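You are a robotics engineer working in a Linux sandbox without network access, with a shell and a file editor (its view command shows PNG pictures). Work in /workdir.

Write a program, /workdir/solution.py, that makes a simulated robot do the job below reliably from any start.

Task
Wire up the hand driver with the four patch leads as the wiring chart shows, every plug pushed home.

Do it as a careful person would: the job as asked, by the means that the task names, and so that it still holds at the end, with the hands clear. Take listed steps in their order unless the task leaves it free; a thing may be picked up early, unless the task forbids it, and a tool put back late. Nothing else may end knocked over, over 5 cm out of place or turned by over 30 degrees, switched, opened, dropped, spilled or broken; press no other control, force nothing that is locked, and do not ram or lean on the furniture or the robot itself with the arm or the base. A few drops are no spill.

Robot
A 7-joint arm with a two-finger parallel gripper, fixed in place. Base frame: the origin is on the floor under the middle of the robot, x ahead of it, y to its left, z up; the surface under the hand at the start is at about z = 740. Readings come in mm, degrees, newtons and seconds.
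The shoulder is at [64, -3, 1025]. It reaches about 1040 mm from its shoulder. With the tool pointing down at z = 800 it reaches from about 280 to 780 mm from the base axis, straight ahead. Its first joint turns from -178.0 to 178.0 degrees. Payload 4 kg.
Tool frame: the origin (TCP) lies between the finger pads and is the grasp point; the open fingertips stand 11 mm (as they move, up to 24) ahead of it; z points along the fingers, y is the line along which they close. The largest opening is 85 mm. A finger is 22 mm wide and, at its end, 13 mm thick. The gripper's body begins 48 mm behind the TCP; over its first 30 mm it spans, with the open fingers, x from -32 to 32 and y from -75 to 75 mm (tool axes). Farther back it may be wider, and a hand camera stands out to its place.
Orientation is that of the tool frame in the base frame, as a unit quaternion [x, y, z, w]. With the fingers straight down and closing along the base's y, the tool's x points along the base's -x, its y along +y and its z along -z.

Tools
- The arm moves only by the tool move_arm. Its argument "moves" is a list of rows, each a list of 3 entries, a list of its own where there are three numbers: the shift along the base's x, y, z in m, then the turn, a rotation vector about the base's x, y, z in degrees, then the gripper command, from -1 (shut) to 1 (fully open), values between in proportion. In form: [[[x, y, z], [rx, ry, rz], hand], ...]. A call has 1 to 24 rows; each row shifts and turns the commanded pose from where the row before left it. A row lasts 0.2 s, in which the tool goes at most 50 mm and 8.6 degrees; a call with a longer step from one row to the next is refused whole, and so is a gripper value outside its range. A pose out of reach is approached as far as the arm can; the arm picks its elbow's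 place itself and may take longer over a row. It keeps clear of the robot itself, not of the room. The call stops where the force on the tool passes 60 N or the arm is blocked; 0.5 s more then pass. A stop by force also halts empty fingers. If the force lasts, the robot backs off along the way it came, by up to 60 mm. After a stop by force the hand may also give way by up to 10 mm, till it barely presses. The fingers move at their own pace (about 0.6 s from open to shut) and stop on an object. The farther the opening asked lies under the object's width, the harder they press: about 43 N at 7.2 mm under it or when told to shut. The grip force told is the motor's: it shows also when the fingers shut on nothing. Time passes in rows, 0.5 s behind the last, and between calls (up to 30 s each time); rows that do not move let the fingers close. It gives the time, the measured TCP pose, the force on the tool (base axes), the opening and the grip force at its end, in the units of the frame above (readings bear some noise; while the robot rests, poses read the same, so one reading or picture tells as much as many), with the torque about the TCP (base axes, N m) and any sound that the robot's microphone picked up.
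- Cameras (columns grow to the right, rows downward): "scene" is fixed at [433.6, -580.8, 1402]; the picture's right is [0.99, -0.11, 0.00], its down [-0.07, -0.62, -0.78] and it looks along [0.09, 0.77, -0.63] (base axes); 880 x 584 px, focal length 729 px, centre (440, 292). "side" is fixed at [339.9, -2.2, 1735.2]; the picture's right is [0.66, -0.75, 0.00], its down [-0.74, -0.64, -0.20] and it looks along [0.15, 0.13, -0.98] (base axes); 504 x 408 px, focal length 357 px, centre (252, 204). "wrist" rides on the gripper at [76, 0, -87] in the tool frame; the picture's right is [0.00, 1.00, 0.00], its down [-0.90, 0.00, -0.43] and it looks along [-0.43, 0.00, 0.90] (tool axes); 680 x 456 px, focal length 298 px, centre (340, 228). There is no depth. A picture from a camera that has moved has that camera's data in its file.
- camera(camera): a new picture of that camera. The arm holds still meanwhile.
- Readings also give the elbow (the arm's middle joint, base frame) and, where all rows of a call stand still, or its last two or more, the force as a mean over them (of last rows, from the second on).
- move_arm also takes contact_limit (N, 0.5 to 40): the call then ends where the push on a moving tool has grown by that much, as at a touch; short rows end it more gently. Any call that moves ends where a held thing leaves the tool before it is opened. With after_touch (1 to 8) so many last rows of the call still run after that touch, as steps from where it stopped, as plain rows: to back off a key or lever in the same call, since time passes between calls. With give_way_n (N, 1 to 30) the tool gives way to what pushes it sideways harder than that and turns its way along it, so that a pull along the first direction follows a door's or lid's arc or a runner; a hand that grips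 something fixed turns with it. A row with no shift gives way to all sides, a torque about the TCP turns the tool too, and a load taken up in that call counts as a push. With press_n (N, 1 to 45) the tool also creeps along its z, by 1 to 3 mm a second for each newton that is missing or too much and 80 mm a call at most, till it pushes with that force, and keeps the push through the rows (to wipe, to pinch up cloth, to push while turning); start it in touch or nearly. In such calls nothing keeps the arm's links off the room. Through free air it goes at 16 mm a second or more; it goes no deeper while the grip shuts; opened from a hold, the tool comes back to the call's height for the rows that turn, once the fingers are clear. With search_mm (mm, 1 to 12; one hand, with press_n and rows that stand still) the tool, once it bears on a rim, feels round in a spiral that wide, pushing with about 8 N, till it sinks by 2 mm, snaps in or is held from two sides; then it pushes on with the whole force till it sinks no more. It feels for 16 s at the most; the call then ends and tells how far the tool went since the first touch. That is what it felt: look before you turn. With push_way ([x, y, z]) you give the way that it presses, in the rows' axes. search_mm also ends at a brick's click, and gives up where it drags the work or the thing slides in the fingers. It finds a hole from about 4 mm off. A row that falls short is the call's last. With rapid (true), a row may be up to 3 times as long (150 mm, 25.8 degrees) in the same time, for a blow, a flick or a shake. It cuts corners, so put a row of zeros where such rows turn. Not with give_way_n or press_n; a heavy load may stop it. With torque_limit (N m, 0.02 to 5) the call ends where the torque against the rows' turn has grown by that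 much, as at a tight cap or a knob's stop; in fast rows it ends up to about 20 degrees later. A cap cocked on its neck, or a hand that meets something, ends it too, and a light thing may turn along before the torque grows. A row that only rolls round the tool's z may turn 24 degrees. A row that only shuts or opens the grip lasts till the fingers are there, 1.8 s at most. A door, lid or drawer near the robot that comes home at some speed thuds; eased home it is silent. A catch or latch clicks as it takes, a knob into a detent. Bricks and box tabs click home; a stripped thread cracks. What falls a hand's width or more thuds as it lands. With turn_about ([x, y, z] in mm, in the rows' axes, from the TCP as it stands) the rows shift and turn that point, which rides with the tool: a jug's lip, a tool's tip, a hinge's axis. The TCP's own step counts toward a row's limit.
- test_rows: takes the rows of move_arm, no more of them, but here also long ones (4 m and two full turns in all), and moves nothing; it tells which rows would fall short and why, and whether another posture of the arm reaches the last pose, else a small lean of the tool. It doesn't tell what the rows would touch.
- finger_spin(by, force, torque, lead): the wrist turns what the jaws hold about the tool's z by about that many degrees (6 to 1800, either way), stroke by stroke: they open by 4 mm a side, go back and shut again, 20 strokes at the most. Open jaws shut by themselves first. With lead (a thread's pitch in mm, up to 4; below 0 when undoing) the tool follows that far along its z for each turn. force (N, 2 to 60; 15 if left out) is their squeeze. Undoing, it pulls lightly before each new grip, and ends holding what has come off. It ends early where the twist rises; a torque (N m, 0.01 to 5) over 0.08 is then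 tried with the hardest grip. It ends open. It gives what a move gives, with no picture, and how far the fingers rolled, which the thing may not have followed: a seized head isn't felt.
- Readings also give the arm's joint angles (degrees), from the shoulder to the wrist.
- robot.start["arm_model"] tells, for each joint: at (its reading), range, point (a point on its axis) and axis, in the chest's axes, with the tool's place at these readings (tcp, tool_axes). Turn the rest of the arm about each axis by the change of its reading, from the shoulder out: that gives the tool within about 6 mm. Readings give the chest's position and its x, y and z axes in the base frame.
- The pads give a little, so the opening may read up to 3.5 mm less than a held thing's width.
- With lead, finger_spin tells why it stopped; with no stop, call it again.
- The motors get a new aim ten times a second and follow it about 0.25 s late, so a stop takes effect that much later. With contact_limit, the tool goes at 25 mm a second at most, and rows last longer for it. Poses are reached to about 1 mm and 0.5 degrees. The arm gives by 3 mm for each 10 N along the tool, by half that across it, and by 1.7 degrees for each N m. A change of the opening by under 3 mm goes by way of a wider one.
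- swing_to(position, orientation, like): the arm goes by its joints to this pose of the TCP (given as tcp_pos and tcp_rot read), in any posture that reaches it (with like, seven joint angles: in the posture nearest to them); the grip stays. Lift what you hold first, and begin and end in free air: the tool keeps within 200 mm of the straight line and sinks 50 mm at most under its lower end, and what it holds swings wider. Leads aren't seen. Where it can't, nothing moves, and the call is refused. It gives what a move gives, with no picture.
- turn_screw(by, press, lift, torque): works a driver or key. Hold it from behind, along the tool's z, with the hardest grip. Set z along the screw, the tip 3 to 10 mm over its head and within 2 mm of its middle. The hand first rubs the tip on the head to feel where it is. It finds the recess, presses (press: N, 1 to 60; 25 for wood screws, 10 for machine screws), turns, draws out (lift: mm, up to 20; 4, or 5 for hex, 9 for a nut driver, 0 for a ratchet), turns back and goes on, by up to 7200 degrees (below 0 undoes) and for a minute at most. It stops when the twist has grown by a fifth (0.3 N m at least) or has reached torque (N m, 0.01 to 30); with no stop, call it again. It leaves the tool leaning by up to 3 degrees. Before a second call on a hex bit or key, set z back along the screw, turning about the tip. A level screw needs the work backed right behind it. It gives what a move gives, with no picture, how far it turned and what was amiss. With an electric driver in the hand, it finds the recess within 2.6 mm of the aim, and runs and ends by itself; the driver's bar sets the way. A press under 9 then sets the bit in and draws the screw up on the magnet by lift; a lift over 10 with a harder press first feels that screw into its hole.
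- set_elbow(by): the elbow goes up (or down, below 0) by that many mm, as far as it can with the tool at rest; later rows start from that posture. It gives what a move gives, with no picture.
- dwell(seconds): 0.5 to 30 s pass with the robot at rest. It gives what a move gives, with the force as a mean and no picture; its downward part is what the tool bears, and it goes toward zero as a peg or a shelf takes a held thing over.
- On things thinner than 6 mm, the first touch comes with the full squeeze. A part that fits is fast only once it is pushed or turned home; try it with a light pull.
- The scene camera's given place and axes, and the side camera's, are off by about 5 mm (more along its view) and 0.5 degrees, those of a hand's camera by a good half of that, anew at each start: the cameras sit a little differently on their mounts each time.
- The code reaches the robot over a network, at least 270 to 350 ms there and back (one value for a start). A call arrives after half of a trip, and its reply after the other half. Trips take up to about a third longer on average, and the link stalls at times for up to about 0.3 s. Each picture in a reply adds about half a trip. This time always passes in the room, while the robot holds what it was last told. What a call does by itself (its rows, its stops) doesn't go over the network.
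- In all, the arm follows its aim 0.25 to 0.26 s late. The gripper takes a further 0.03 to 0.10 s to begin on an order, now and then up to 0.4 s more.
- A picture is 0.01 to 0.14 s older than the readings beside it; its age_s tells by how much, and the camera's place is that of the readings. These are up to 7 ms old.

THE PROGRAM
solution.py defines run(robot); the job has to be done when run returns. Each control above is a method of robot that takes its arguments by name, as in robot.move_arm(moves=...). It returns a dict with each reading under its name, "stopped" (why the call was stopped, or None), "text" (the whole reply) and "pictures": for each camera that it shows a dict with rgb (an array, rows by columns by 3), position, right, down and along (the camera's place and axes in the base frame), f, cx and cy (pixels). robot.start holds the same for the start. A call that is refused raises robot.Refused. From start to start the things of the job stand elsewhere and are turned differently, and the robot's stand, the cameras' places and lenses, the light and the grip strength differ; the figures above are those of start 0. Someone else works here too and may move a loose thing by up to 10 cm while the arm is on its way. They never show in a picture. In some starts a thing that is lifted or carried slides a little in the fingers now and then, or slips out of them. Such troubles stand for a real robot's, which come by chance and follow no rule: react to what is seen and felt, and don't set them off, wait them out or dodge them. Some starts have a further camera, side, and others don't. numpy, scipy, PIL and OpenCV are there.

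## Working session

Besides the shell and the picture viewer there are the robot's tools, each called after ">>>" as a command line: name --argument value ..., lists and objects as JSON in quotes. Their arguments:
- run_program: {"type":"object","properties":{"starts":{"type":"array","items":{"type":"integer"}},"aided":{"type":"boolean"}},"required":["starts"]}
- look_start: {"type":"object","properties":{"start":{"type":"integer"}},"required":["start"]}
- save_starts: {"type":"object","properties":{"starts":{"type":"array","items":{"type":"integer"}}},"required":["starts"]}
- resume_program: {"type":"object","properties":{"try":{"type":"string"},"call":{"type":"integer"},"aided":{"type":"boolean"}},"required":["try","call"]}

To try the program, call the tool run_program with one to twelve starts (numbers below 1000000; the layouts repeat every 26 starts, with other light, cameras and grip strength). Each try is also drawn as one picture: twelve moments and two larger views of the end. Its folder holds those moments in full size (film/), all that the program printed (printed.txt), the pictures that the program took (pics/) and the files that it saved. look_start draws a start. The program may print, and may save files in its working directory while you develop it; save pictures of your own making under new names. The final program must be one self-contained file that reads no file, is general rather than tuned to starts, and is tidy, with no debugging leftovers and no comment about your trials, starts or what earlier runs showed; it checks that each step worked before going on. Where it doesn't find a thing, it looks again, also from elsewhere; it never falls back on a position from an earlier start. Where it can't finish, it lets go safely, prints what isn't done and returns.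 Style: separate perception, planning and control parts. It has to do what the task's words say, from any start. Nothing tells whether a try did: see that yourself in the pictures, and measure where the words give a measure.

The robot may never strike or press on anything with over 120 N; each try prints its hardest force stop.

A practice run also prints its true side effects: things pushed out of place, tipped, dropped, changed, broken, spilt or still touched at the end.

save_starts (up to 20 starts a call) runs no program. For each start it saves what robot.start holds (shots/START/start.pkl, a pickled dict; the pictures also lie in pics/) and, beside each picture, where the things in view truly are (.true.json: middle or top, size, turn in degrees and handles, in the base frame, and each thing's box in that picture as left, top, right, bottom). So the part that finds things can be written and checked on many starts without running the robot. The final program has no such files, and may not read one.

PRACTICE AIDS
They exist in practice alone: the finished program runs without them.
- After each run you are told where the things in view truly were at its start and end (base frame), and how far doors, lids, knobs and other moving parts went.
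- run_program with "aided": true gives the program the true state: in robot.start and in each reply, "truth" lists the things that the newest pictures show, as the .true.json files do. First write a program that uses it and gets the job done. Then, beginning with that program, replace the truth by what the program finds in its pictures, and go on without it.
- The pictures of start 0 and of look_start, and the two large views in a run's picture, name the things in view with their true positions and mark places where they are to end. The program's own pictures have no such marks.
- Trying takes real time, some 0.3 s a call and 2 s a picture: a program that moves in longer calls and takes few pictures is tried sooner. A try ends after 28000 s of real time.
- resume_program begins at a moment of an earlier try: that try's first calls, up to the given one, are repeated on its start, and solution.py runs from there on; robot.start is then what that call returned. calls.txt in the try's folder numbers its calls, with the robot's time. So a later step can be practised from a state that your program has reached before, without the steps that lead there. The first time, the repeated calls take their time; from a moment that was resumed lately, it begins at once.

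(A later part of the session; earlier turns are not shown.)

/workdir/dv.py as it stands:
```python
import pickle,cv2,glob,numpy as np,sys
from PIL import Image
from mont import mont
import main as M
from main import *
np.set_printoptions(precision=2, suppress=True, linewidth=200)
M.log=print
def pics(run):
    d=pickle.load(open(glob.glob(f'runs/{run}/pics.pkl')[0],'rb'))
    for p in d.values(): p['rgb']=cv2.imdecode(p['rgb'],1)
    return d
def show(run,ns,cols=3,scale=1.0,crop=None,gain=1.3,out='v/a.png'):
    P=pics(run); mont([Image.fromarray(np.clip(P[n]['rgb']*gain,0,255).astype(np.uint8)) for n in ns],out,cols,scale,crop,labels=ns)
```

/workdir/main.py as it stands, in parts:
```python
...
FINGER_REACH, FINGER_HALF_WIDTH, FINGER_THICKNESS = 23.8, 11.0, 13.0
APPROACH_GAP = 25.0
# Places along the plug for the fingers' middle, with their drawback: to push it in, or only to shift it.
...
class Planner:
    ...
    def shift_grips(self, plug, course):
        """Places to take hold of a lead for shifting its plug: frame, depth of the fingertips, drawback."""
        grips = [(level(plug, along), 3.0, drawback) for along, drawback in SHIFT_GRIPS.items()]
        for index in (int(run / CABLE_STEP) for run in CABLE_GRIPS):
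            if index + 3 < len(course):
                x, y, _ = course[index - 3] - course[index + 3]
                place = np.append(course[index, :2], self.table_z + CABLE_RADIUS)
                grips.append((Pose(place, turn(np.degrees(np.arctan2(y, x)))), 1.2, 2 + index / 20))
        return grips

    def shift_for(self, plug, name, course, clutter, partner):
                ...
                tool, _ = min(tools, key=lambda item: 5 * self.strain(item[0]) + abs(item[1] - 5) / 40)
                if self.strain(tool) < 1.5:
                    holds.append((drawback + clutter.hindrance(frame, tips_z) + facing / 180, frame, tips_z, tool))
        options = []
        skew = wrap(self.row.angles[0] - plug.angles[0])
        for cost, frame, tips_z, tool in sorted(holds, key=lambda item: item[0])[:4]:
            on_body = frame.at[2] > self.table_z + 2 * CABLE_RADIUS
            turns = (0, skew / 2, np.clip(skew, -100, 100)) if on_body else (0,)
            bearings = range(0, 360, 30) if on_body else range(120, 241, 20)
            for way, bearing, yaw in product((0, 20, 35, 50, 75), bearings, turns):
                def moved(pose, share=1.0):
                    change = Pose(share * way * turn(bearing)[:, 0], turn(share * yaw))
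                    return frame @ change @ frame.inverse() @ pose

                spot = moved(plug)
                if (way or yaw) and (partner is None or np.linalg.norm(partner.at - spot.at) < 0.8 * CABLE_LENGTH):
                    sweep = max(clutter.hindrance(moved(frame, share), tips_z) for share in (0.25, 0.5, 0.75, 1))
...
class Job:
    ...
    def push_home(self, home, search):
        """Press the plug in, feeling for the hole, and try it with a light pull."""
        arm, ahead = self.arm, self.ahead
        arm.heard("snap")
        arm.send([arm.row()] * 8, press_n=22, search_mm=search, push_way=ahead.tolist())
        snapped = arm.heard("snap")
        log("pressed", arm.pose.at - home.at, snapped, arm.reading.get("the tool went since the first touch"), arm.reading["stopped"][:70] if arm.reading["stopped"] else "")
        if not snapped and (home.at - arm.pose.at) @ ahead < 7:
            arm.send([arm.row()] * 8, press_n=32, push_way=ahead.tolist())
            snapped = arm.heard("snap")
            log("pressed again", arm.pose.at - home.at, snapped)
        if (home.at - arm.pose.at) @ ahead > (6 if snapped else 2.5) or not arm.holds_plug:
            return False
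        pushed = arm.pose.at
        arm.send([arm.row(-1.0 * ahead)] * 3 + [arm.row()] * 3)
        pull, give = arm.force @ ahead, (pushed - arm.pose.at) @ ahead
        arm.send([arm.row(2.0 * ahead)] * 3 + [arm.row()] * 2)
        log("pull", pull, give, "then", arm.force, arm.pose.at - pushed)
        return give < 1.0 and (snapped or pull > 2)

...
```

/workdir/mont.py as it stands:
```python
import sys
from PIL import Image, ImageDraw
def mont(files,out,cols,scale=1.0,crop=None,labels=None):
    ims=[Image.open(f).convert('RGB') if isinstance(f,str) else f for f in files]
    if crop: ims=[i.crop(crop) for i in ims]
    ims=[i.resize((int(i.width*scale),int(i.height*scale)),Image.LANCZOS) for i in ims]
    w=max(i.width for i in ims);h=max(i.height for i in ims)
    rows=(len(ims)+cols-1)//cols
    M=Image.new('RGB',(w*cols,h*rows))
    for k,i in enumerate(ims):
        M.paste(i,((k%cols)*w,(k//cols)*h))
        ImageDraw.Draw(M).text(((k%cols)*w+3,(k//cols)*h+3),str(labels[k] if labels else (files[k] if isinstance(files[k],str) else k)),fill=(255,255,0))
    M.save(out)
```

```bash
cd /workdir && python - <<'E'
s=open('main.py').read()
s=s.replace("APPROACH_GAP = 25.0","APPROACH_GAP = 23.0").replace("1.2, 2 + index / 20))","1.2, 3 + index / 15))").replace("range(120, 241, 20)","range(140, 221, 20)")
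open('main.py','w').write(s)
E
python t11.py 007_start21 104 84| grep -v plan; cat main.py dbg.py > solution.py
```

```text
104 hand driver STOP grip (np.float64(7.723253301561436), 1.0, 12) [8.51 9.11 7.32 9.31]
  shift [13.  -0.  20.8] [-6.5  49.58  0.  ] -18.736581449564454 times 1.1 0.1 1.7
84 hand driver POWER grip (np.float64(5.60814494529632e-08), -2.5, 12) [0. 0. 0. 0.]
  shift [-2.5 -0.  20.8] [0. 0. 0.] -1.2210802850144375 times 0.9 0.1 3.6
```

>>> run_program --starts '[21,3,23,13,1,12,15,18,4,9,2,5]'

```text
start 21: the program ran to its end; ended at 414 s after 192 calls; force stops 0; side effects: none; picture: runs/008_start21/film.png
truly, at the start (base frame, mm): red patch lead middle [358.0, 362.0, 743.0]; red plug middle [470.0, 417.0, 748.0], turned -88.0 degrees; red plug middle [474.0, 317.0, 748.0], turned -88.0 degrees; yellow patch lead middle [402.0, 239.0, 744.0]; yellow plug middle [532.0, 275.0, 748.0], turned -96.0 degrees; yellow plug middle [521.0, 175.0, 748.0], turned -96.0 degrees; black patch lead middle [378.0, 179.0, 743.0]; black plug middle [499.0, 219.0, 748.0], turned -95.0 degrees; black plug middle [490.0, 119.0, 748.0], turned -95.0 degrees; blue patch lead middle [426.0, -164.0, 743.0]; blue plug middle [506.0, -67.0, 748.0], turned -63.0 degrees; blue plug middle [552.0, -156.0, 748.0], turned -63.0 degrees
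truly, at the end (base frame, mm): red patch lead middle [505.0, 334.0, 759.0]; red plug middle [609.0, 435.0, 777.0], turned -90.0 degrees; red plug middle [610.0, 235.0, 776.0], turned -90.0 degrees; yellow patch lead middle [517.0, 219.0, 760.0]; yellow plug middle [620.0, 338.0, 776.0], turned -90.0 degrees; yellow plug middle [620.0, 178.0, 776.0], turned -90.0 degrees; black patch lead middle [508.0, 47.0, 758.0]; black plug middle [612.0, 122.0, 776.0], turned -90.0 degrees; black plug middle [612.0, -67.0, 776.0], turned -90.0 degrees; blue patch lead middle [506.0, -39.0, 758.0]; blue plug middle [611.0, 65.0, 777.0], turned -90.0 degrees; blue plug middle [611.0, -142.0, 776.0], turned -90.0 degrees
Not plugged in: []

start 3: the program ran to its end; ended at 439 s after 188 calls; force stops 0; side effects: none; picture: runs/008_start3/film.png
truly, at the start (base frame, mm): red patch lead middle [268.0, 210.0, 744.0]; red plug middle [349.0, 307.0, 748.0], turned -64.0 degrees; red plug middle [392.0, 209.0, 748.0], turned -64.0 degrees; yellow patch lead middle [382.0, 220.0, 744.0]; yellow plug middle [507.0, 261.0, 748.0], turned -96.0 degrees; yellow plug middle [506.0, 161.0, 748.0], turned -95.0 degrees; black patch lead middle [359.0, 194.0, 743.0]; black plug middle [485.0, 207.0, 748.0], turned -110.0 degrees; black plug middle [454.0, 111.0, 748.0], turned -107.0 degrees; blue patch lead middle [354.0, -116.0, 743.0]; blue plug middle [458.0, -45.0, 748.0], turned -79.0 degrees; blue plug middle [477.0, -144.0, 748.0], turned -79.0 degrees; wiring chart middle [784.0, 150.0, 913.0], turned -90.0 degrees
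truly, at the end (base frame, mm): red patch lead middle [454.0, 335.0, 757.0]; red plug middle [559.0, 435.0, 777.0], turned -90.0 degrees; red plug middle [559.0, 235.0, 775.0], turned -90.0 degrees; yellow patch lead middle [458.0, 232.0, 757.0]; yellow plug middle [570.0, 338.0, 776.0], turned -90.0 degrees; yellow plug middle [570.0, 178.0, 776.0], turned -90.0 degrees; black patch lead middle [467.0, 60.0, 759.0]; black plug middle [562.0, 122.0, 776.0], turned -90.0 degrees; black plug middle [562.0, -67.0, 776.0], turned -90.0 degrees; blue patch lead middle [456.0, -39.0, 757.0]; blue plug middle [561.0, 65.0, 777.0], turned -90.0 degrees; blue plug middle [561.0, -142.0, 776.0], turned -90.0 degrees
Not plugged in: []

start 23: the program ran to its end; ended at 941 s after 461 calls; force stops 0; side effects: none; picture: runs/008_start23/film.png
truly, at the start (base frame, mm): red patch lead middle [413.0, 518.0, 743.0]; red plug middle [530.0, 560.0, 748.0], turned -94.0 degrees; red plug middle [523.0, 460.0, 748.0], turned -94.0 degrees; yellow patch lead middle [349.0, 286.0, 743.0]; yellow plug middle [454.0, 369.0, 748.0], turned -74.0 degrees; yellow plug middle [482.0, 273.0, 748.0], turned -74.0 degrees; black patch lead middle [397.0, 167.0, 743.0]; black plug middle [512.0, 219.0, 748.0], turned -89.0 degrees; black plug middle [514.0, 119.0, 748.0], turned -89.0 degrees; blue patch lead middle [360.0, 13.0, 743.0]; blue plug middle [477.0, 60.0, 748.0], turned -92.0 degrees; blue plug middle [475.0, -40.0, 748.0], turned -92.0 degrees
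truly, at the end (base frame, mm): red patch lead middle [454.0, 435.0, 759.0]; red plug middle [559.0, 535.0, 777.0], turned -90.0 degrees; red plug middle [559.0, 335.0, 777.0], turned -90.0 degrees; yellow patch lead middle [451.0, 355.0, 754.0]; yellow plug middle [570.0, 438.0, 776.0], turned -90.0 degrees; yellow plug middle [570.0, 278.0, 776.0], turned -90.0 degrees; black patch lead middle [453.0, 129.0, 757.0]; black plug middle [562.0, 222.0, 776.0], turned -90.0 degrees; black plug middle [562.0, 33.0, 776.0], turned -90.0 degrees; blue patch lead middle [455.0, 61.0, 759.0]; blue plug middle [561.0, 165.0, 776.0], turned -90.0 degrees; blue plug middle [561.0, -42.0, 776.0], turned -90.0 degrees
Not plugged in: []

start 13: the program ran to its end; ended at 467 s after 216 calls; force stops 0; side effects: none; picture: runs/008_start13/film.png
truly, at the start (base frame, mm): red patch lead middle [426.0, 338.0, 743.0]; red plug middle [494.0, 443.0, 748.0], turned -57.0 degrees; red plug middle [549.0, 359.0, 748.0], turned -57.0 degrees; yellow patch lead middle [393.0, 197.0, 743.0]; yellow plug middle [507.0, 267.0, 748.0], turned -81.0 degrees; yellow plug middle [523.0, 168.0, 748.0], turned -81.0 degrees; black patch lead middle [408.0, 78.0, 743.0]; black plug middle [528.0, 119.0, 748.0], turned -94.0 degrees; black plug middle [520.0, 19.0, 748.0], turned -94.0 degrees; blue patch lead middle [385.0, -85.0, 743.0]; blue plug middle [502.0, -38.0, 748.0], turned -91.0 degrees; blue plug middle [500.0, -138.0, 748.0], turned -91.0 degrees
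truly, at the end (base frame, mm): red patch lead middle [504.0, 334.0, 760.0]; red plug middle [609.0, 435.0, 777.0], turned -90.0 degrees; red plug middle [609.0, 235.0, 777.0], turned -90.0 degrees; yellow patch lead middle [500.0, 261.0, 757.0]; yellow plug middle [620.0, 338.0, 776.0], turned -90.0 degrees; yellow plug middle [620.0, 178.0, 776.0], turned -90.0 degrees; black patch lead middle [503.0, 25.0, 757.0]; black plug middle [612.0, 122.0, 776.0], turned -90.0 degrees; black plug middle [612.0, -67.0, 776.0], turned -90.0 degrees; blue patch lead middle [505.0, -34.0, 759.0]; blue plug middle [611.0, 65.0, 776.0], turned -90.0 degrees; blue plug middle [611.0, -142.0, 777.0], turned -91.0 degrees
Not plugged in: []

start 1: the program ran to its end; ended at 410 s after 188 calls; force stops 0; side effects: none; picture: runs/008_start1/film.png
truly, at the start (base frame, mm): red patch lead middle [376.0, 505.0, 743.0]; red plug middle [498.0, 482.0, 748.0], turned -124.0 degrees; red plug middle [441.0, 399.0, 748.0], turned -124.0 degrees; yellow patch lead middle [363.0, 291.0, 743.0]; yellow plug middle [489.0, 335.0, 748.0], turned -93.0 degrees; yellow plug middle [484.0, 235.0, 748.0], turned -93.0 degrees; black patch lead middle [339.0, 180.0, 743.0]; black plug middle [466.0, 179.0, 748.0], turned -114.0 degrees; black plug middle [426.0, 87.0, 748.0], turned -114.0 degrees; blue patch lead middle [375.0, -112.0, 743.0]; blue plug middle [445.0, -7.0, 748.0], turned -57.0 degrees; blue plug middle [499.0, -91.0, 748.0], turned -57.0 degrees
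truly, at the end (base frame, mm): red patch lead middle [454.0, 386.0, 760.0]; red plug middle [559.0, 485.0, 777.0], turned -90.0 degrees; red plug middle [559.0, 285.0, 777.0], turned -90.0 degrees; yellow patch lead middle [450.0, 306.0, 757.0]; yellow plug middle [570.0, 388.0, 776.0], turned -90.0 degrees; yellow plug middle [569.0, 228.0, 776.0], turned -90.0 degrees; black patch lead middle [453.0, 78.0, 758.0]; black plug middle [562.0, 172.0, 776.0], turned -90.0 degrees; black plug middle [562.0, -17.0, 776.0], turned -90.0 degrees; blue patch lead middle [456.0, 11.0, 758.0]; blue plug middle [561.0, 115.0, 777.0], turned -90.0 degrees; blue plug middle [561.0, -92.0, 776.0], turned -90.0 degrees
Not plugged in: []

start 12: the program ran to its end; ended at 514 s after 223 calls; force stops 0; side effects: none; picture: runs/008_start12/film.png
truly, at the start (base frame, mm): red patch lead middle [422.0, 435.0, 743.0]; red plug middle [546.0, 441.0, 748.0], turned -111.0 degrees; red plug middle [511.0, 348.0, 748.0], turned -112.0 degrees; yellow patch lead middle [488.0, 318.0, 743.0]; yellow plug middle [613.0, 366.0, 748.0], turned -91.0 degrees; yellow plug middle [612.0, 266.0, 748.0], turned -91.0 degrees; black patch lead middle [461.0, 138.0, 743.0]; black plug middle [554.0, 224.0, 748.0], turned -70.0 degrees; black plug middle [588.0, 130.0, 748.0], turned -70.0 degrees; blue patch lead middle [476.0, 1.0, 743.0]; blue plug middle [574.0, 81.0, 748.0], turned -74.0 degrees; blue plug middle [602.0, -16.0, 748.0], turned -74.0 degrees
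truly, at the end (base frame, mm): red patch lead middle [554.0, 435.0, 760.0]; red plug middle [659.0, 535.0, 776.0], turned -90.0 degrees; red plug middle [659.0, 335.0, 777.0], turned -90.0 degrees; yellow patch lead middle [550.0, 361.0, 757.0]; yellow plug middle [669.0, 438.0, 776.0], turned -90.0 degrees; yellow plug middle [670.0, 278.0, 776.0], turned -90.0 degrees; black patch lead middle [553.0, 128.0, 757.0]; black plug middle [662.0, 222.0, 776.0], turned -90.0 degrees; black plug middle [662.0, 33.0, 776.0], turned -90.0 degrees; blue patch lead middle [556.0, 61.0, 758.0]; blue plug middle [661.0, 165.0, 777.0], turned -90.0 degrees; blue plug middle [661.0, -42.0, 777.0], turned -90.0 degrees
Not plugged in: []

start 15: the program ran to its end; ended at 448 s after 190 calls; force stops 0; side effects: none; picture: runs/008_start15/film.png
truly, at the start (base frame, mm): red patch lead middle [362.0, 347.0, 743.0]; red plug middle [461.0, 422.0, 748.0], turned -77.0 degrees; red plug middle [484.0, 325.0, 748.0], turned -77.0 degrees; yellow patch lead middle [393.0, 225.0, 743.0]; yellow plug middle [521.0, 266.0, 748.0], turned -94.0 degrees; yellow plug middle [514.0, 166.0, 748.0], turned -94.0 degrees; black patch lead middle [364.0, 46.0, 744.0]; black plug middle [464.0, 119.0, 748.0], turned -75.0 degrees; black plug middle [490.0, 23.0, 748.0], turned -75.0 degrees; blue patch lead middle [277.0, 72.0, 743.0]; blue plug middle [402.0, 61.0, 748.0], turned -118.0 degrees; blue plug middle [355.0, -27.0, 748.0], turned -118.0 degrees
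truly, at the end (base frame, mm): red patch lead middle [454.0, 335.0, 759.0]; red plug middle [559.0, 435.0, 777.0], turned -89.0 degrees; red plug middle [559.0, 235.0, 777.0], turned -90.0 degrees; yellow patch lead middle [450.0, 256.0, 757.0]; yellow plug middle [570.0, 338.0, 776.0], turned -90.0 degrees; yellow plug middle [570.0, 178.0, 776.0], turned -90.0 degrees; black patch lead middle [453.0, 30.0, 758.0]; black plug middle [561.0, 122.0, 776.0], turned -90.0 degrees; black plug middle [562.0, -67.0, 776.0], turned -90.0 degrees; blue patch lead middle [456.0, -37.0, 757.0]; blue plug middle [561.0, 65.0, 776.0], turned -90.0 degrees; blue plug middle [561.0, -142.0, 776.0], turned -90.0 degrees
Not plugged in: []

start 18: the program ran to its end; ended at 420 s after 191 calls; force stops 0; side effects: none; picture: runs/008_start18/film.png
truly, at the start (base frame, mm): red patch lead middle [445.0, 221.0, 743.0]; red plug middle [520.0, 321.0, 748.0], turned -62.0 degrees; red plug middle [571.0, 233.0, 748.0], turned -61.0 degrees; yellow patch lead middle [429.0, 230.0, 746.0]; yellow plug middle [554.0, 274.0, 748.0], turned -91.0 degrees; yellow plug middle [553.0, 175.0, 748.0], turned -93.0 degrees; black patch lead middle [441.0, 99.0, 743.0]; black plug middle [566.0, 125.0, 748.0], turned -105.0 degrees; black plug middle [544.0, 27.0, 748.0], turned -103.0 degrees; blue patch lead middle [455.0, -140.0, 743.0]; blue plug middle [540.0, -47.0, 748.0], turned -66.0 degrees; blue plug middle [581.0, -138.0, 748.0], turned -66.0 degrees
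truly, at the end (base frame, mm): red patch lead middle [505.0, 336.0, 759.0]; red plug middle [609.0, 435.0, 777.0], turned -90.0 degrees; red plug middle [609.0, 235.0, 777.0], turned -90.0 degrees; yellow patch lead middle [500.0, 257.0, 757.0]; yellow plug middle [620.0, 338.0, 776.0], turned -90.0 degrees; yellow plug middle [620.0, 178.0, 776.0], turned -90.0 degrees; black patch lead middle [503.0, 25.0, 757.0]; black plug middle [612.0, 122.0, 776.0], turned -90.0 degrees; black plug middle [612.0, -67.0, 776.0], turned -90.0 degrees; blue patch lead middle [505.0, -38.0, 759.0]; blue plug middle [611.0, 65.0, 776.0], turned -89.0 degrees; blue plug middle [611.0, -142.0, 776.0], turned -91.0 degrees
Not plugged in: []

start 4: the program ran to its end; ended at 407 s after 186 calls; force stops 0; side effects: none; picture: runs/008_start4/film.png
truly, at the start (base frame, mm): red patch lead middle [453.0, 337.0, 744.0]; red plug middle [555.0, 409.0, 748.0], turned -82.0 degrees; red plug middle [575.0, 310.0, 748.0], turned -78.0 degrees; yellow patch lead middle [457.0, 306.0, 743.0]; yellow plug middle [579.0, 362.0, 748.0], turned -87.0 degrees; yellow plug middle [583.0, 262.0, 748.0], turned -87.0 degrees; black patch lead middle [432.0, 184.0, 744.0]; black plug middle [552.0, 224.0, 748.0], turned -95.0 degrees; black plug middle [544.0, 124.0, 748.0], turned -95.0 degrees; blue patch lead middle [503.0, 118.0, 743.0]; blue plug middle [614.0, 178.0, 748.0], turned -85.0 degrees; blue plug middle [623.0, 79.0, 748.0], turned -85.0 degrees
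truly, at the end (base frame, mm): red patch lead middle [554.0, 434.0, 759.0]; red plug middle [659.0, 535.0, 777.0], turned -90.0 degrees; red plug middle [659.0, 335.0, 776.0], turned -90.0 degrees; yellow patch lead middle [551.0, 361.0, 757.0]; yellow plug middle [670.0, 438.0, 776.0], turned -90.0 degrees; yellow plug middle [670.0, 278.0, 776.0], turned -90.0 degrees; black patch lead middle [553.0, 125.0, 756.0]; black plug middle [662.0, 222.0, 776.0], turned -90.0 degrees; black plug middle [662.0, 33.0, 776.0], turned -90.0 degrees; blue patch lead middle [556.0, 66.0, 759.0]; blue plug middle [661.0, 165.0, 777.0], turned -90.0 degrees; blue plug middle [661.0, -42.0, 777.0], turned -90.0 degrees
Not plugged in: []

start 9: the program ran to its end; ended at 435 s after 198 calls; force stops 0; side effects: none; picture: runs/008_start9/film.png
truly, at the start (base frame, mm): red patch lead middle [365.0, 209.0, 743.0]; red plug middle [473.0, 271.0, 748.0], turned -84.0 degrees; red plug middle [484.0, 171.0, 748.0], turned -84.0 degrees; yellow patch lead middle [413.0, 163.0, 744.0]; yellow plug middle [534.0, 222.0, 748.0], turned -86.0 degrees; yellow plug middle [541.0, 122.0, 748.0], turned -86.0 degrees; black patch lead middle [452.0, 31.0, 744.0]; black plug middle [574.0, 68.0, 748.0], turned -96.0 degrees; black plug middle [561.0, -30.0, 748.0], turned -95.0 degrees; blue patch lead middle [355.0, -30.0, 743.0]; blue plug middle [478.0, 1.0, 748.0], turned -103.0 degrees; blue plug middle [460.0, -103.0, 748.0], turned -100.0 degrees
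truly, at the end (base frame, mm): red patch lead middle [505.0, 286.0, 759.0]; red plug middle [609.0, 385.0, 777.0], turned -90.0 degrees; red plug middle [609.0, 185.0, 777.0], turned -90.0 degrees; yellow patch lead middle [500.0, 207.0, 757.0]; yellow plug middle [620.0, 288.0, 776.0], turned -90.0 degrees; yellow plug middle [620.0, 128.0, 776.0], turned -90.0 degrees; black patch lead middle [503.0, -22.0, 758.0]; black plug middle [612.0, 72.0, 776.0], turned -90.0 degrees; black plug middle [612.0, -117.0, 776.0], turned -90.0 degrees; blue patch lead middle [506.0, -88.0, 758.0]; blue plug middle [611.0, 15.0, 777.0], turned -90.0 degrees; blue plug middle [611.0, -192.0, 777.0], turned -90.0 degrees
Not plugged in: []

start 2: the program ran to its end; ended at 526 s after 247 calls; force stops 0; side effects: none; picture: runs/008_start2/film.png
truly, at the start (base frame, mm): red patch lead middle [313.0, 417.0, 744.0]; red plug middle [436.0, 441.0, 748.0], turned -102.0 degrees; red plug middle [413.0, 343.0, 748.0], turned -103.0 degrees; yellow patch lead middle [406.0, 444.0, 743.0]; yellow plug middle [540.0, 439.0, 748.0], turned -114.0 degrees; yellow plug middle [499.0, 348.0, 748.0], turned -114.0 degrees; black patch lead middle [387.0, 181.0, 743.0]; black plug middle [510.0, 211.0, 748.0], turned -100.0 degrees; black plug middle [494.0, 112.0, 748.0], turned -100.0 degrees; blue patch lead middle [327.0, 57.0, 743.0]; blue plug middle [454.0, 62.0, 748.0], turned -111.0 degrees; blue plug middle [418.0, -31.0, 748.0], turned -111.0 degrees
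truly, at the end (base frame, mm): red patch lead middle [454.0, 434.0, 759.0]; red plug middle [559.0, 535.0, 777.0], turned -90.0 degrees; red plug middle [560.0, 335.0, 776.0], turned -91.0 degrees; yellow patch lead middle [450.0, 361.0, 757.0]; yellow plug middle [570.0, 438.0, 776.0], turned -90.0 degrees; yellow plug middle [570.0, 278.0, 776.0], turned -90.0 degrees; black patch lead middle [453.0, 129.0, 757.0]; black plug middle [562.0, 222.0, 776.0], turned -90.0 degrees; black plug middle [562.0, 33.0, 776.0], turned -90.0 degrees; blue patch lead middle [455.0, 61.0, 759.0]; blue plug middle [561.0, 165.0, 777.0], turned -90.0 degrees; blue plug middle [561.0, -42.0, 776.0], turned -90.0 degrees
Not plugged in: []

start 5: the program ran to its end; ended at 1001 s after 475 calls; force stops 0; side effects: none; picture: runs/008_start5/film.png
truly, at the start (base frame, mm): red patch lead middle [358.0, 372.0, 743.0]; red plug middle [482.0, 387.0, 748.0], turned -106.0 degrees; red plug middle [454.0, 292.0, 748.0], turned -106.0 degrees; yellow patch lead middle [481.0, 218.0, 744.0]; yellow plug middle [576.0, 318.0, 748.0], turned -64.0 degrees; yellow plug middle [611.0, 225.0, 748.0], turned -63.0 degrees; black patch lead middle [495.0, 113.0, 744.0]; black plug middle [599.0, 175.0, 748.0], turned -85.0 degrees; black plug middle [621.0, 80.0, 748.0], turned -83.0 degrees; blue patch lead middle [418.0, 104.0, 744.0]; blue plug middle [557.0, 119.0, 748.0], turned -99.0 degrees; blue plug middle [504.0, 35.0, 748.0], turned -100.0 degrees
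truly, at the end (base frame, mm): red patch lead middle [555.0, 384.0, 758.0]; red plug middle [660.0, 485.0, 776.0], turned -90.0 degrees; red plug middle [660.0, 285.0, 776.0], turned -91.0 degrees; yellow patch lead middle [553.0, 302.0, 759.0]; yellow plug middle [670.0, 388.0, 776.0], turned -90.0 degrees; yellow plug middle [669.0, 228.0, 776.0], turned -90.0 degrees; black patch lead middle [550.0, 99.0, 755.0]; black plug middle [635.0, 218.0, 760.0], turned -100.0 degrees; black plug middle [662.0, -17.0, 776.0], turned -90.0 degrees; blue patch lead middle [555.0, 12.0, 757.0]; blue plug middle [661.0, 115.0, 776.0], turned -89.0 degrees; blue plug middle [661.0, -92.0, 776.0], turned -91.0 degrees
Not plugged in: ['hand driver WRIST']
```

```bash
cd /workdir && ls runs/008_start5 && for s in 21 3 13 1 12 15 18 4 9 2 23 5; do echo "== $s"; grep -E "TROUBLE|shift|refused|again|False" runs/008_start$s/log.txt | cut -c1-170 | head -22; done
```

```text
calls.txt
film
film.png
log.txt
pics
pics.pkl
printed.txt
solution.py
trace.txt
== 21
[34] pressed [0.22 0.42 1.  ] True (7.30, -0.20, 1.50) stopped in row 8: it sank and bears again, or is held from two sides; 
[53] pressed [-4.42  0.88  0.82] False (7.30, 0.00, 1.20) stopped in row 8: it sank and bears again, or is held from two sides; 
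[54] pressed again [ 2.08  1.08 -0.28] True
[75] pressed [0.96 0.84 1.01] True (6.60, 0.50, 1.30) stopped in row 8: it sank and bears again, or is held from two sides; 
[94] pressed [-0.61  0.66  0.89] True (7.00, 0.10, 1.50) stopped in row 8: it sank and bears again, or is held from two sides; 
[112] pressed [0.31 0.52 0.36] True (13.40, 0.90, 1.00) stopped in row 8: it sank and bears again, or is held from two sides; 
[132] pressed [1.51 1.32 0.75] True (7.50, 0.20, 1.80) stopped in row 8: it sank and bears again, or is held from two sides; 
[152] pressed [-3.37  1.37  1.02] False (9.20, 0.50, 1.50) stopped in row 8: it sank and bears again, or is held from two sides; 
[153] pressed again [ 1.73  1.77 -0.48] True
[175] pressed [0.01 1.85 0.81] True (7.10, 0.50, 1.20) stopped in row 8: it sank and bears again, or is held from two sides; 
== 3
[31] pressed [1.29 0.08 0.15] True (7.00, 0.20, 0.90) stopped in row 8: it sank and bears again, or is held from two sides; 
[49] pressed [1.44 0.66 0.89] True (6.90, 0.70, 1.40) stopped in row 8: it sank and bears again, or is held from two sides; 
[70] pressed [ 1.52 -0.98 -0.28] True (12.70, -0.90, 0.40) stopped in row 8: it sank and bears again, or is held from two sides; 
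[91] pressed [ 0.21 -0.12  0.9 ] True (6.50, -0.30, 0.80) stopped in row 8: it sank and bears again, or is held from two sides; 
[110] pressed [-4.41  0.11  0.49] False (10.40, 0.40, 1.00) stopped in row 8: it sank and bears again, or is held from two sides; 
[111] pressed again [ 0.79  0.71 -0.81] True
[132] pressed [1.27 0.1  0.53] True (9.80, 0.00, 1.10) stopped in row 8: it sank and bears again, or is held from two sides; 
[151] pressed [ 0.98 -0.22  0.69] True (7.20, 0.00, 1.20) stopped in row 8: it sank and bears again, or is held from two sides; 
[171] pressed [ 0.68 -0.65  0.31] True (7.00, -0.40, 0.80) stopped in row 8: it sank and bears again, or is held from two sides; 
== 13
[1] refused it found no way there; nothing moved
[2] refused it found no way there; nothing moved
[3] refused it found no way there; nothing moved
[4] refused it found no way there; nothing moved
[5] refused it found no way there; nothing moved
[6] refused it found no way there; nothing moved
[7] refused it found no way there; nothing moved
[8] refused it found no way there; nothing moved
[25] refused it found no way there; nothing moved
[44] pressed [ 1.41 -0.31  0.81] True (7.50, 0.20, 1.50) stopped in row 8: it sank and bears again, or is held from two sides; 
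[65] pressed [ 0.38 -0.72  0.77] True (8.80, 0.10, 1.20) stopped in row 8: it sank and bears again, or is held from two sides; 
[86] pressed [ 0.31 -0.68  0.17] True (9.80, 0.00, 1.10) stopped in row 8: it sank and bears again, or is held from two sides; 
[106] pressed [ 0.6  -0.11  0.86] True (12.80, 0.40, 1.10) stopped in row 8: it sank and bears again, or is held from two sides; 
[128] pressed [ 1.66 -0.15  0.39] True (7.20, 0.50, 0.90) stopped in row 8: it sank and bears again, or is held from two sides; 
[149] pressed [-0.53 -0.42  0.16] True (18.30, 0.60, 0.90) stopped in row 8: it sank and bears again, or is held from two sides; 
[170] pressed [ 0.57 -0.79  0.73] True (6.90, 0.30, 1.40) stopped in row 8: it sank and bears again, or is held from two sides; 
[190] pressed [-0.39 -0.46  0.01] True (6.50, 0.40, 0.60) stopped in row 8: it sank and bears again, or is held from two sides; 
== 1
[35] pressed [ 1.94  0.21 -0.28] True (9.70, 0.30, 0.90) stopped in row 8: it sank and bears again, or is held from two sides; 
[54] pressed [ 0.98 -0.13  1.19] True (9.30, -0.10, 2.20) stopped in row 8: it sank and bears again, or is held from two sides; 
[72] pressed [1.35 0.11 1.05] True (7.50, 0.10, 1.40) stopped in row 8: it sank and bears again, or is held from two sides; 
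[92] pressed [0.54 0.63 0.81] True (7.30, 0.50, 0.90) stopped in row 8: it sank and bears again, or is held from two sides; 
[114] pressed [1.07 0.35 0.85] True (10.10, -0.10, 1.20) stopped in row 8: it sank and bears again, or is held from two sides; 
[133] pressed [0.47 0.65 0.98] True (7.30, 0.80, 1.00) stopped in row 8: it sank and bears again, or is held from two sides; 
[153] pressed [-0.01  0.28  0.27] True (11.60, 0.20, 0.70) stopped in row 8: it sank and bears again, or is held from two sides; 
[171] pressed [ 0.46 -0.35  0.12] True (13.00, -0.40, 0.50) stopped in row 8: it sank and bears again, or is held from two sides; 
== 12
[1] refused it found no way there; nothing moved
[2] refused it found no way there; nothing moved
[3] refused it found no way there; nothing moved
[4] refused it found no way there; nothing moved
[5] refused it found no way there; nothing moved
[6] refused it found no way there; nothing moved
[7] refused it found no way there; nothing moved
[8] refused it found no way there; nothing moved
[39] pressed [1.07 0.42 2.1 ] True (7.30, 0.80, 1.70) stopped in row 8: it sank and bears again, or is held from two sides; 
[59] pressed [-0.03  0.62  0.78] True (12.40, 0.70, 0.80) stopped in row 8: it sank and bears again, or is held from two sides; 
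[67] shift <[494.4 373.8 748. ] [-74.6   0.    0. ]> grip [-2.5  0.  20.8] [  0.  -0. 180.] by [0. 0. 0.] 74.57
[96] pressed [0.69 0.21 0.59] True (6.70, 0.30, 1.30) stopped in row 8: it sank and bears again, or is held from two sides; 
[117] pressed [0.94 0.03 0.78] True (9.10, 0.50, 1.10) stopped in row 8: it sank and bears again, or is held from two sides; 
[135] pressed [ 0.76 -0.09  1.03] True (7.10, -0.10, 1.40) stopped in row 8: it sank and bears again, or is held from two sides; 
[154] pressed [0.79 0.02 0.75] True (6.80, -0.10, 0.90) stopped in row 8: it sank and bears again, or is held from two sides; 
[175] pressed [0.63 0.45 0.71] True (6.30, 0.40, 1.00) stopped in row 8: it sank and bears again, or is held from two sides; 
[196] pressed [1.59 0.54 1.63] True (20.90, 0.60, 3.10) stopped in row 8: it sank and bears again, or is held from two sides; 
== 15
[35] pressed [1.53 0.32 0.67] True (7.60, 0.60, 0.90) stopped in row 8: it sank and bears again, or is held from two sides; 
[54] pressed [0.93 0.11 1.4 ] True (7.20, -0.30, 1.50) stopped in row 8: it sank and bears again, or is held from two sides; 
[74] pressed [2.36 0.48 0.93] True (21.90, 0.40, 3.10) stopped in row 8: it sank and bears again, or is held from two sides; 
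[93] pressed [ 0.74 -0.47  3.06] False (6.80, -0.20, 3.40) stopped in row 8: it sank and bears again, or is held from two sides; 
[94] pressed again [ 2.64 -0.37  1.96] True
[112] pressed [0.38 0.01 0.79] True (7.40, 0.30, 1.30) stopped in row 8: it sank and bears again, or is held from two sides; 
[132] pressed [0.83 0.14 0.22] True (9.50, -0.10, 0.70) stopped in row 8: it sank and bears again, or is held from two sides; 
[153] pressed [ 1.26 -0.37  0.42] True (10.20, 0.00, 2.10) stopped in row 8: it sank and bears again, or is held from two sides; 
[173] pressed [ 0.81  0.6  -0.21] True (13.50, 0.60, 1.00) stopped in row 8: it sank and bears again, or is held from two sides; 
== 18
[22] TROUBLE hand driver WRIST the plug is no longer where it was seen
[38] pressed [-4.51  0.79  0.56] False (12.90, -0.10, 1.00) stopped in row 8: it sank and bears again, or is held from two sides; 
[39] pressed again [ 2.29  0.89 -0.34] True
[56] pressed [0.56 1.53 1.05] True (6.90, 0.60, 1.70) stopped in row 8: it sank and bears again, or is held from two sides; 
[74] pressed [0.4  0.99 1.02] True (7.30, 0.40, 1.60) stopped in row 8: it sank and bears again, or is held from two sides; 
[95] pressed [1.28 0.79 1.46] True (7.20, 0.00, 1.50) stopped in row 8: it sank and bears again, or is held from two sides; 
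[115] pressed [-1.1   0.99  0.45] False (11.30, 0.20, 1.10) stopped in row 8: it sank and bears again, or is held from two sides; 
[116] pressed again [ 1.5   1.29 -0.35] True
[135] pressed [1.36 1.42 0.63] True (7.30, 0.50, 1.30) stopped in row 8: it sank and bears again, or is held from two sides; 
[153] pressed [0.9  0.58 0.51] True (6.70, -0.30, 0.90) stopped in row 8: it sank and bears again, or is held from two sides; 
[174] pressed [0.4  0.84 1.22] True (7.00, 0.10, 1.60) stopped in row 8: it sank and bears again, or is held from two sides; 
== 4
[31] pressed [-0.57 -0.46  0.7 ] True (9.60, 0.10, 0.90) stopped in row 8: it sank and bears again, or is held from two sides; 
[49] pressed [ 0.8  -0.35  0.22] True (6.80, 0.30, 1.30) stopped in row 8: it sank and bears again, or is held from two sides; 
[66] pressed [ 0.92 -0.35  0.38] True (6.50, 0.60, 1.10) stopped in row 8: it sank and bears again, or is held from two sides; 
[83] pressed [-9.59  0.46  0.6 ] False (8.30, 1.20, 1.00) stopped in row 8: it sank and bears again, or is held from two sides; 
[90] pressed [-4.29  0.06  0.6 ] False (13.40, 1.10, 1.10) stopped in row 8: it sank and bears again, or is held from two sides; 
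[91] pressed again [1.11 0.66 0.3 ] True
[112] pressed [ 0.72 -0.04  0.47] True (7.30, 0.70, 1.40) stopped in row 8: it sank and bears again, or is held from two sides; 
[130] pressed [-2.26  0.46  0.3 ] False (10.10, 0.90, 1.00) stopped in row 8: it sank and bears again, or is held from two sides; 
[131] pressed again [0.84 0.66 0.2 ] True
[149] pressed [ 0.2  -0.41  0.85] True (9.30, 0.20, 1.20) stopped in row 8: it sank and bears again, or is held from two sides; 
[167] pressed [ 0.82 -1.02  0.93] True (6.60, -0.50, 1.30) stopped in row 8: it sank and bears again, or is held from two sides; 
== 9
[22] TROUBLE hand driver WRIST the plug is no longer where it was seen
[28] TROUBLE force sensor WRIST the plug is no longer where it was seen
[46] pressed [-2.1   0.53  0.77] False (9.80, 0.40, 1.20) stopped in row 8: it sank and bears again, or is held from two sides; 
[47] pressed again [ 2.3   0.53 -0.73] True
[64] pressed [0.61 0.84 1.09] True (7.30, 0.40, 1.40) stopped in row 8: it sank and bears again, or is held from two sides; 
[83] pressed [-2.15  0.66  0.69] False (10.30, 0.20, 0.60) stopped in row 8: it sank and bears again, or is held from two sides; 
[84] pressed again [ 1.45  0.96 -0.81] True
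[104] pressed [1.47 0.75 1.07] True (6.90, 0.10, 1.20) stopped in row 8: it sank and bears again, or is held from two sides; 
[123] pressed [ 1.   -0.19  0.56] True (7.10, 0.10, 1.20) stopped in row 8: it sank and bears again, or is held from two sides; 
[141] pressed [0.49 0.32 0.88] True (9.20, 0.10, 1.20) stopped in row 8: it sank and bears again, or is held from two sides; 
[163] pressed [0.75 0.25 0.16] True (9.40, 0.10, 1.00) stopped in row 8: it sank and bears again, or is held from two sides; 
[181] pressed [0.64 0.1  0.56] True (6.50, 0.10, 1.20) stopped in row 8: it sank and bears again, or is held from two sides; 
== 2
[36] pressed [0.72 0.21 0.78] True (9.20, 0.00, 0.90) stopped in row 8: it sank and bears again, or is held from two sides; 
[58] pressed [1.48 1.18 0.7 ] True (7.80, 0.50, 1.80) stopped in row 8: it sank and bears again, or is held from two sides; 
[81] pressed [0.07 0.71 0.67] True (6.70, 0.10, 1.00) stopped in row 8: it sank and bears again, or is held from two sides; 
[103] pressed [0.74 0.57 0.47] True (6.90, 0.30, 0.80) stopped in row 8: it sank and bears again, or is held from two sides; 
[126] pressed [1.07 1.14 0.96] True (7.40, 0.80, 1.70) stopped in row 8: it sank and bears again, or is held from two sides; 
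[150] pressed [-7.03  1.1   0.85] False (5.30, 0.80, 1.50) stopped in row 8: it sank and bears again, or is held from two sides; 
[158] pressed [0.37 0.9  0.55] True (13.00, 0.60, 1.60) stopped in row 8: it sank and bears again, or is held from two sides; 
[169] shift <[489.6 349.6 747.7] [-4.3  0.   0. ]> grip [-101.53    6.48   16.8 ] [ 165.57    0.   -180.  ] by [-69.89 -27.2    0.  ] -0.00
[195] pressed [0.82 0.39 0.35] True (9.70, 0.20, 0.80) stopped in row 8: it sank and bears again, or is held from two sides; 
[204] shift <[480.1 340.  747.7] [-6.6  0.   0. ]> grip [-83.4    4.04  16.8 ] [ 169.12    0.   -180.  ] by [-46.18 -19.16   0.  ] 0.00
[230] pressed [0.52 1.09 0.02] True (12.90, 0.80, 0.70) stopped in row 8: it sank and bears again, or is held from two sides; 
== 23
[1] refused it found no way there; nothing moved
[2] refused it found no way there; nothing moved
[3] refused it found no way there; nothing moved
[4] refused it found no way there; nothing moved
[5] refused it found no way there; nothing moved
[6] refused it found no way there; nothing moved
[7] refused it found no way there; nothing moved
[8] refused it found no way there; nothing moved
[25] refused it found no way there; nothing moved
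[42] pressed [ 0.93 -0.72  0.7 ] True (6.90, -0.40, 0.60) stopped in row 8: it sank and bears again, or is held from two sides; 
[63] pressed [ 1.67 -0.18  0.41] True (10.50, 0.10, 1.50) stopped in row 8: it sank and bears again, or is held from two sides; 
[83] pressed [ 1.61 -0.61 -0.06] True (7.30, 0.00, 0.50) stopped in row 8: it sank and bears again, or is held from two sides; 
[106] pressed [ 1.35 -0.51  0.  ] True (7.20, -0.10, 0.60) stopped in row 8: it sank and bears again, or is held from two sides; 
[125] pressed [ 1.27  0.13 -0.03] True (19.40, 0.30, 0.40) stopped in row 8: it sank and bears again, or is held from two sides; 
[144] pressed [ 1.64 -0.29 -0.21] True (13.30, 0.00, 0.60) stopped in row 8: it sank and bears again, or is held from two sides; 
[157] TROUBLE hand driver POWER the fingers met something on the way down
[169] TROUBLE hand driver POWER the fingers met something on the way down
[176] shift <[524.2 460.7 747.9] [-3.7 -0.  -0. ]> grip [-15.13  -0.    22.35] [180.  10. 180.] by [-15.52  31.11   0.  ] 3.69
[179] TROUBLE hand driver POWER the fingers met something on the way down
[196] pressed [0.89 0.2  0.67] True (7.60, 0.70, 1.10) stopped in row 8: it sank and bears again, or is held from two sides; 
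[208] TROUBLE hand driver POWER the fingers met something on the way down
[219] TROUBLE hand driver POWER the fingers met something on the way down
== 5
[34] pressed [ 1.97 -0.27 -0.2 ] True (14.10, 0.10, 0.20) stopped in row 8: it sank and bears again, or is held from two sides; 
[51] pressed [ 0.89 -0.61  0.16] True (9.80, -0.50, 0.50) stopped in row 8: it sank and bears again, or is held from two sides; 
[71] pressed [1.57 0.24 0.36] True (8.10, 0.20, 0.70) stopped in row 8: it sank and bears again, or is held from two sides; 
[79] shift <[605.2 218.4 748. ] [21.9 -0.   0. ]> grip [ 8.87  0.   22.35] [-180.   10. -180.] by [21.28 29.11  0.  ] 338.01
[102] pressed [ 2.41 -0.42 -0.4 ] True (10.50, 0.00, 0.30) stopped in row 8: it sank and bears again, or is held from two sides; 
[112] shift <[618.9 225.5 748. ] [3.1 0.  0. ]> grip [-98.   -20.71  16.8 ] [-135.18    0.   -180.  ] by [ -1.25 -34.98   0.  ] 0.00
[136] pressed [ 2.02  0.31 -0.33] True (8.00, 0.40, 0.20) stopped in row 8: it sank and bears again, or is held from two sides; 
[158] pressed [1.61 0.41 0.53] True (8.00, 0.60, 0.60) stopped in row 8: it sank and bears again, or is held from two sides; 
[166] shift <[627.6 240.  748. ] [42.1 -0.  -0. ]> grip [ 5.65 -0.   23.03] [180.  18. 180.] by [-73.27  27.98   0.  ] 317.85
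[180] shift <[563.3 244.1 748. ] [10.2  0.  -0. ]> grip [-86.78 -36.85  16.8 ] [-119.    0. -180.] by [ 12.65 -32.63   0.  ] 0.00
[191] shift <[569.1 223.  748. ] [20.8  0.   0. ]> grip [-93.15 -28.95  16.8 ] [-136.17    0.   -180.  ] by [  8.84 -33.86   0.  ] -0.00
[203] shift <[585.8 222.6 748. ] [40.1 -0.   0. ]> grip [ 8.87  0.   22.35] [-180.   10. -180.] by [-4.48 22.36 -0.  ] 319.85
[216] shift <[563.9 226.7 748. ] [-4.5  0.   0. ]> grip [-80.05 -41.61  16.8 ] [-106.19   -0.   -180.  ] by [ 11.55 -33.04  -0.  ] 0.00
[227] shift <[578.6 244.4 748. ] [42.3 -0.   0. ]> grip [ 8.87  0.   22.35] [-180.   10. -180.] by [-14.53  17.58   0.  ] 317.67
[239] shift <[553.1 239.  748. ] [3.2 0.  0. ]> grip [-72.94 -24.78  16.8 ] [-121.48   -0.   -180.  ] by [  7.11 -34.27   0.  ] 0.00
[250] shift <[563.1 253.  748. ] [48.3 -0.  -0. ]> grip [ 8.87 -0.   22.35] [180.  10. 180.] by [-15.95  14.7    0.  ] -24.17
[262] TROUBLE hand driver WRIST the plug is no longer where it was seen
[268] TROUBLE hand driver WRIST the plug is no longer where it was seen
[274] shift <[550.8 271.7 748. ] [42.7 -0.  -0. ]> grip [ 8.87 -0.   22.35] [180.  10. 180.] by [-48.56  16.15   0.  ] -21.38
[297] pressed [ 1.38 -0.29 -1.55] True (30.40, -1.00, -1.40) stopped in row 8: it sank and bears again, or is held from two sides; 
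[305] TROUBLE hand driver WRIST the plug is no longer where it was seen
[315] TROUBLE hand driver WRIST the plug is no longer where it was seen
```

```bash
cd /workdir && sed -i 's/, arm.reading\["stopped"\]\[:70\] if arm.reading\["stopped"\] else "")/)/' main.py && for s in 13 12 23; do echo == $s; sed -n 1,3p runs/008_start$s/trace.txt | cut -c1-130;  grep -B1 swing runs/008_start$s/trace.txt | head -2 | sed 's/{.*}//' | cut -c1-130; done; echo; grep -h "in hand" runs/008_*/log.txt | sed 's/.*in hand//' | python -c "
import sys,re,numpy as np
R=[]
for l in sys.stdin:
    m=re.search(r'(\w+) .*<\[(.*?)\] \[(.*?)\]> (.*)',l); R.append((m[1],np.array((m[2]+' '+m[3]+' '+m[4]).split(),float)))
np.set_printoptions(precision=1,suppress=True)
for c in ('red','yellow','black','blue'):
    A=np.array([r for k,r in R if k==c]); print(c,len(A),np.median(A,0),A.min(0),A.max(0))
"; grep -h "inspect" runs/008_*/log.txt | sed 's/.*<//; s/\].*//' | awk '{print $1,$2}' | tr -d '[' | awk '{print $1}' | sort -n | awk '{a[NR]=$1} END{print a[1],a[2],a[3],a[int(NR/2)],a[NR-1],a[NR],NR}'; grep -h inspect runs/008_*/log.txt | grep None; grep -l pop runs/008_*/trace.txt; grep -h -o -E "(thud|click|crack|pop)[a-z]*" runs/008_*/trace.txt | sort | uniq -c; grep -h -o "stopped in row [0-9]*: .\{30\}" runs/008_*/trace.txt | cut -d: -f2 | sort | uniq -c
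```

```text
== 13
1 move_arm 3  [422.1, 128.8, 1121.8] F [-0.3, -0.7, 0.8] 85.2 [-31, 26, -80, 80, 26, 94, 134]  
2 swing_to 0 {'position': [422.1, 128.8, 1121.8], 'like': [-20, 20, -50, 85, 20, 75, 150]} [422.1, 128.8, 1122.2] F [-0.8, 0.3, -0
3 move_arm 2  [481.7, 130.2, 1149.1] F [-0.5, -0.1, 0.1] 85.2 [-12, 24, -50, 65, 18, 98, 148]  
1 move_arm 3  [422.1, 128.8, 1121.8] F [-0.3, -0.7, 0.8] 85.2 [-31, 26, -80, 80, 26, 94, 134]  
2 swing_to 0  [422.1, 128.8, 1122.2] F [-0.8, 0.3, -0.2] 85.2 [-19, 16, -52, 81, 12, 90, 148]  
== 12
1 move_arm 10  [420.9, 129.1, 1121.0] F [-1.4, -0.2, 0.3] 85.4 [42, 10, 28, 83, -4, 88, 166]  
2 swing_to 0 {'position': [420.9, 129.1, 1121.0], 'like': [-20, 20, -50, 85, 20, 75, 150]} [421.3, 129.1, 1120.8] F [-0.8, -0.2, 0
3 move_arm 2  [477.5, 130.7, 1150.6] F [-0.9, -0.1, -0.5] 85.4 [-12, 24, -49, 65, 17, 98, 148]  
1 move_arm 10  [420.9, 129.1, 1121.0] F [-1.4, -0.2, 0.3] 85.4 [42, 10, 28, 83, -4, 88, 166]  
2 swing_to 0  [421.3, 129.1, 1120.8] F [-0.8, -0.2, 0.4] 85.4 [-19, 15, -51, 81, 12, 90, 148]  
== 23
1 move_arm 6  [421.9, 129.2, 1118.1] F [-0.1, 0.5, 0.4] 85.3 [-112, -42, -73, 81, -42, 108, -152]  
2 swing_to 0 {'position': [421.9, 129.2, 1118.1], 'like': [-20, 20, -50, 85, 20, 75, 150]} [422.4, 128.7, 1118.4] F [0.0, -0.3, -0
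3 move_arm 2  [482.0, 130.7, 1148.7] F [-0.1, -0.3, 0.0] 85.3 [-12, 24, -51, 65, 19, 98, 147]  
1 move_arm 6  [421.9, 129.2, 1118.1] F [-0.1, 0.5, 0.4] 85.3 [-112, -42, -73, 81, -42, 108, -152]  
2 swing_to 0  [422.4, 128.7, 1118.4] F [0.0, -0.3, -0.4] 85.3 [-20, 16, -53, 81, 12, 89, 148]  

red 24 [ 2.2  0.4 -2.   0.  -1.9  0.   1. ] [-0.  -1.  -3.7 -0.  -6.5 -0.   0.9] [ 3.6  1.3 -0.9 -0.   0.1 -0.   1. ]
yellow 26 [ 2.3  0.1 -2.5  0.  -1.4  0.   1. ] [ 0.8 -1.2 -3.7  0.  -5.7 -0.   0.9] [ 4.5  1.2 -0.9  0.  -0.1 -0.   1. ]
black 23 [ 2.   0.  -2.   0.  -1.5  0.   1. ] [ 1.  -1.3 -3.  -0.  -4.   0.   0.9] [ 3.4  1.  -1.  -0.   0.5  0.   1. ]
blue 24 [ 2.8 -0.1 -2.3  0.  -1.4  0.   1. ] [ 1.  -1.1 -3.2  0.  -5.5  0.   0.9] [ 4.4  0.8 -0.   0.   3.   0.   1. ]
-1. -0.7 -0.6 0.3 1.5 1.6 88
     97  it sank and bears again, or is
     29  the force on the tool changed 
```

```bash
cd /workdir && sed -n '150,157p' runs/008_start23/trace.txt | cut -c1-170; grep -E "^\[(15[0-9])\]" runs/008_start23/log.txt | cut -c1-200; python -c "
from dv import *
ims=[];lab=[]
for r,ns in (('008_start23',[149,151,153]),('008_start18',[20,22,26]),('008_start9',[20,22,28])):
    P=pics(r); 
    for n in ns:
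        n=min(P,key=lambda k:abs(k-n)); ims.append(Image.fromarray(P[n]['rgb'])); lab.append(r[9:]+':'+str(n))
mont(ims,'v/a.png',3,0.85,(40,0,640,300),labels=lab)
"
```

```text
150 swing_to 0 {'position': [388.7, 245.2, 1083.8], 'like': [-20, 20, -50, 85, -160, -75, -30]} [389.4, 244.9, 1084.1] F [-0.6, 0.3, 0.8] 23.4 [1, 20, -52, 83, -164, -85,
151 camera wrist
152 move_arm 9  [574.9, 451.5, 876.8] F [-0.4, -0.1, 0.8] 23.4 [32, 66, -38, 33, -145, -87, -52]  
153 camera wrist
154 move_arm 6  [510.4, 463.1, 814.1] F [-0.1, 0.0, 0.2] 23.4 [36, 57, -31, 67, -138, -60, -78]  
155 camera wrist
156 move_arm 2  [511.5, 462.7, 814.6] F [-0.1, -0.8, 0.1] 23.4 [36, 57, -31, 67, -138, -60, -78]  
157 move_arm 8 {'contact_limit': 4} [512.4, 463.7, 791.0] F [0.1, 0.2, 0.8] 22.8 [36, 59, -30, 68, -136, -58, -80]  stopped in row 7: the force on the tool changed by as 
[151] lying 1 ((red, <[530.1 560.1 747.9] [-2.9  0.   0. ]>), (red, <[523.9 459.7 747.9] [-5.8  0.  -0. ]>))
[151] plan (1.91, hand driver POWER) ((power supply 24 V, 0.00), (hand driver POWER, 1.80)) {('blue', 'black')}
[153] serve hand driver POWER <[524.6 460.8 747.9] [-3.7 -0.   0. ]> along -7.00 lean 12 hindrance 1.56
[155] flat <[524.4 460.8 747.9] [-3.8 -0.   0. ]> 0.88 loose <[ 0.4  0.  -1.6] [ 0.   0.8 -0.1]> 1.00
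[157] TROUBLE hand driver POWER the fingers met something on the way down
```

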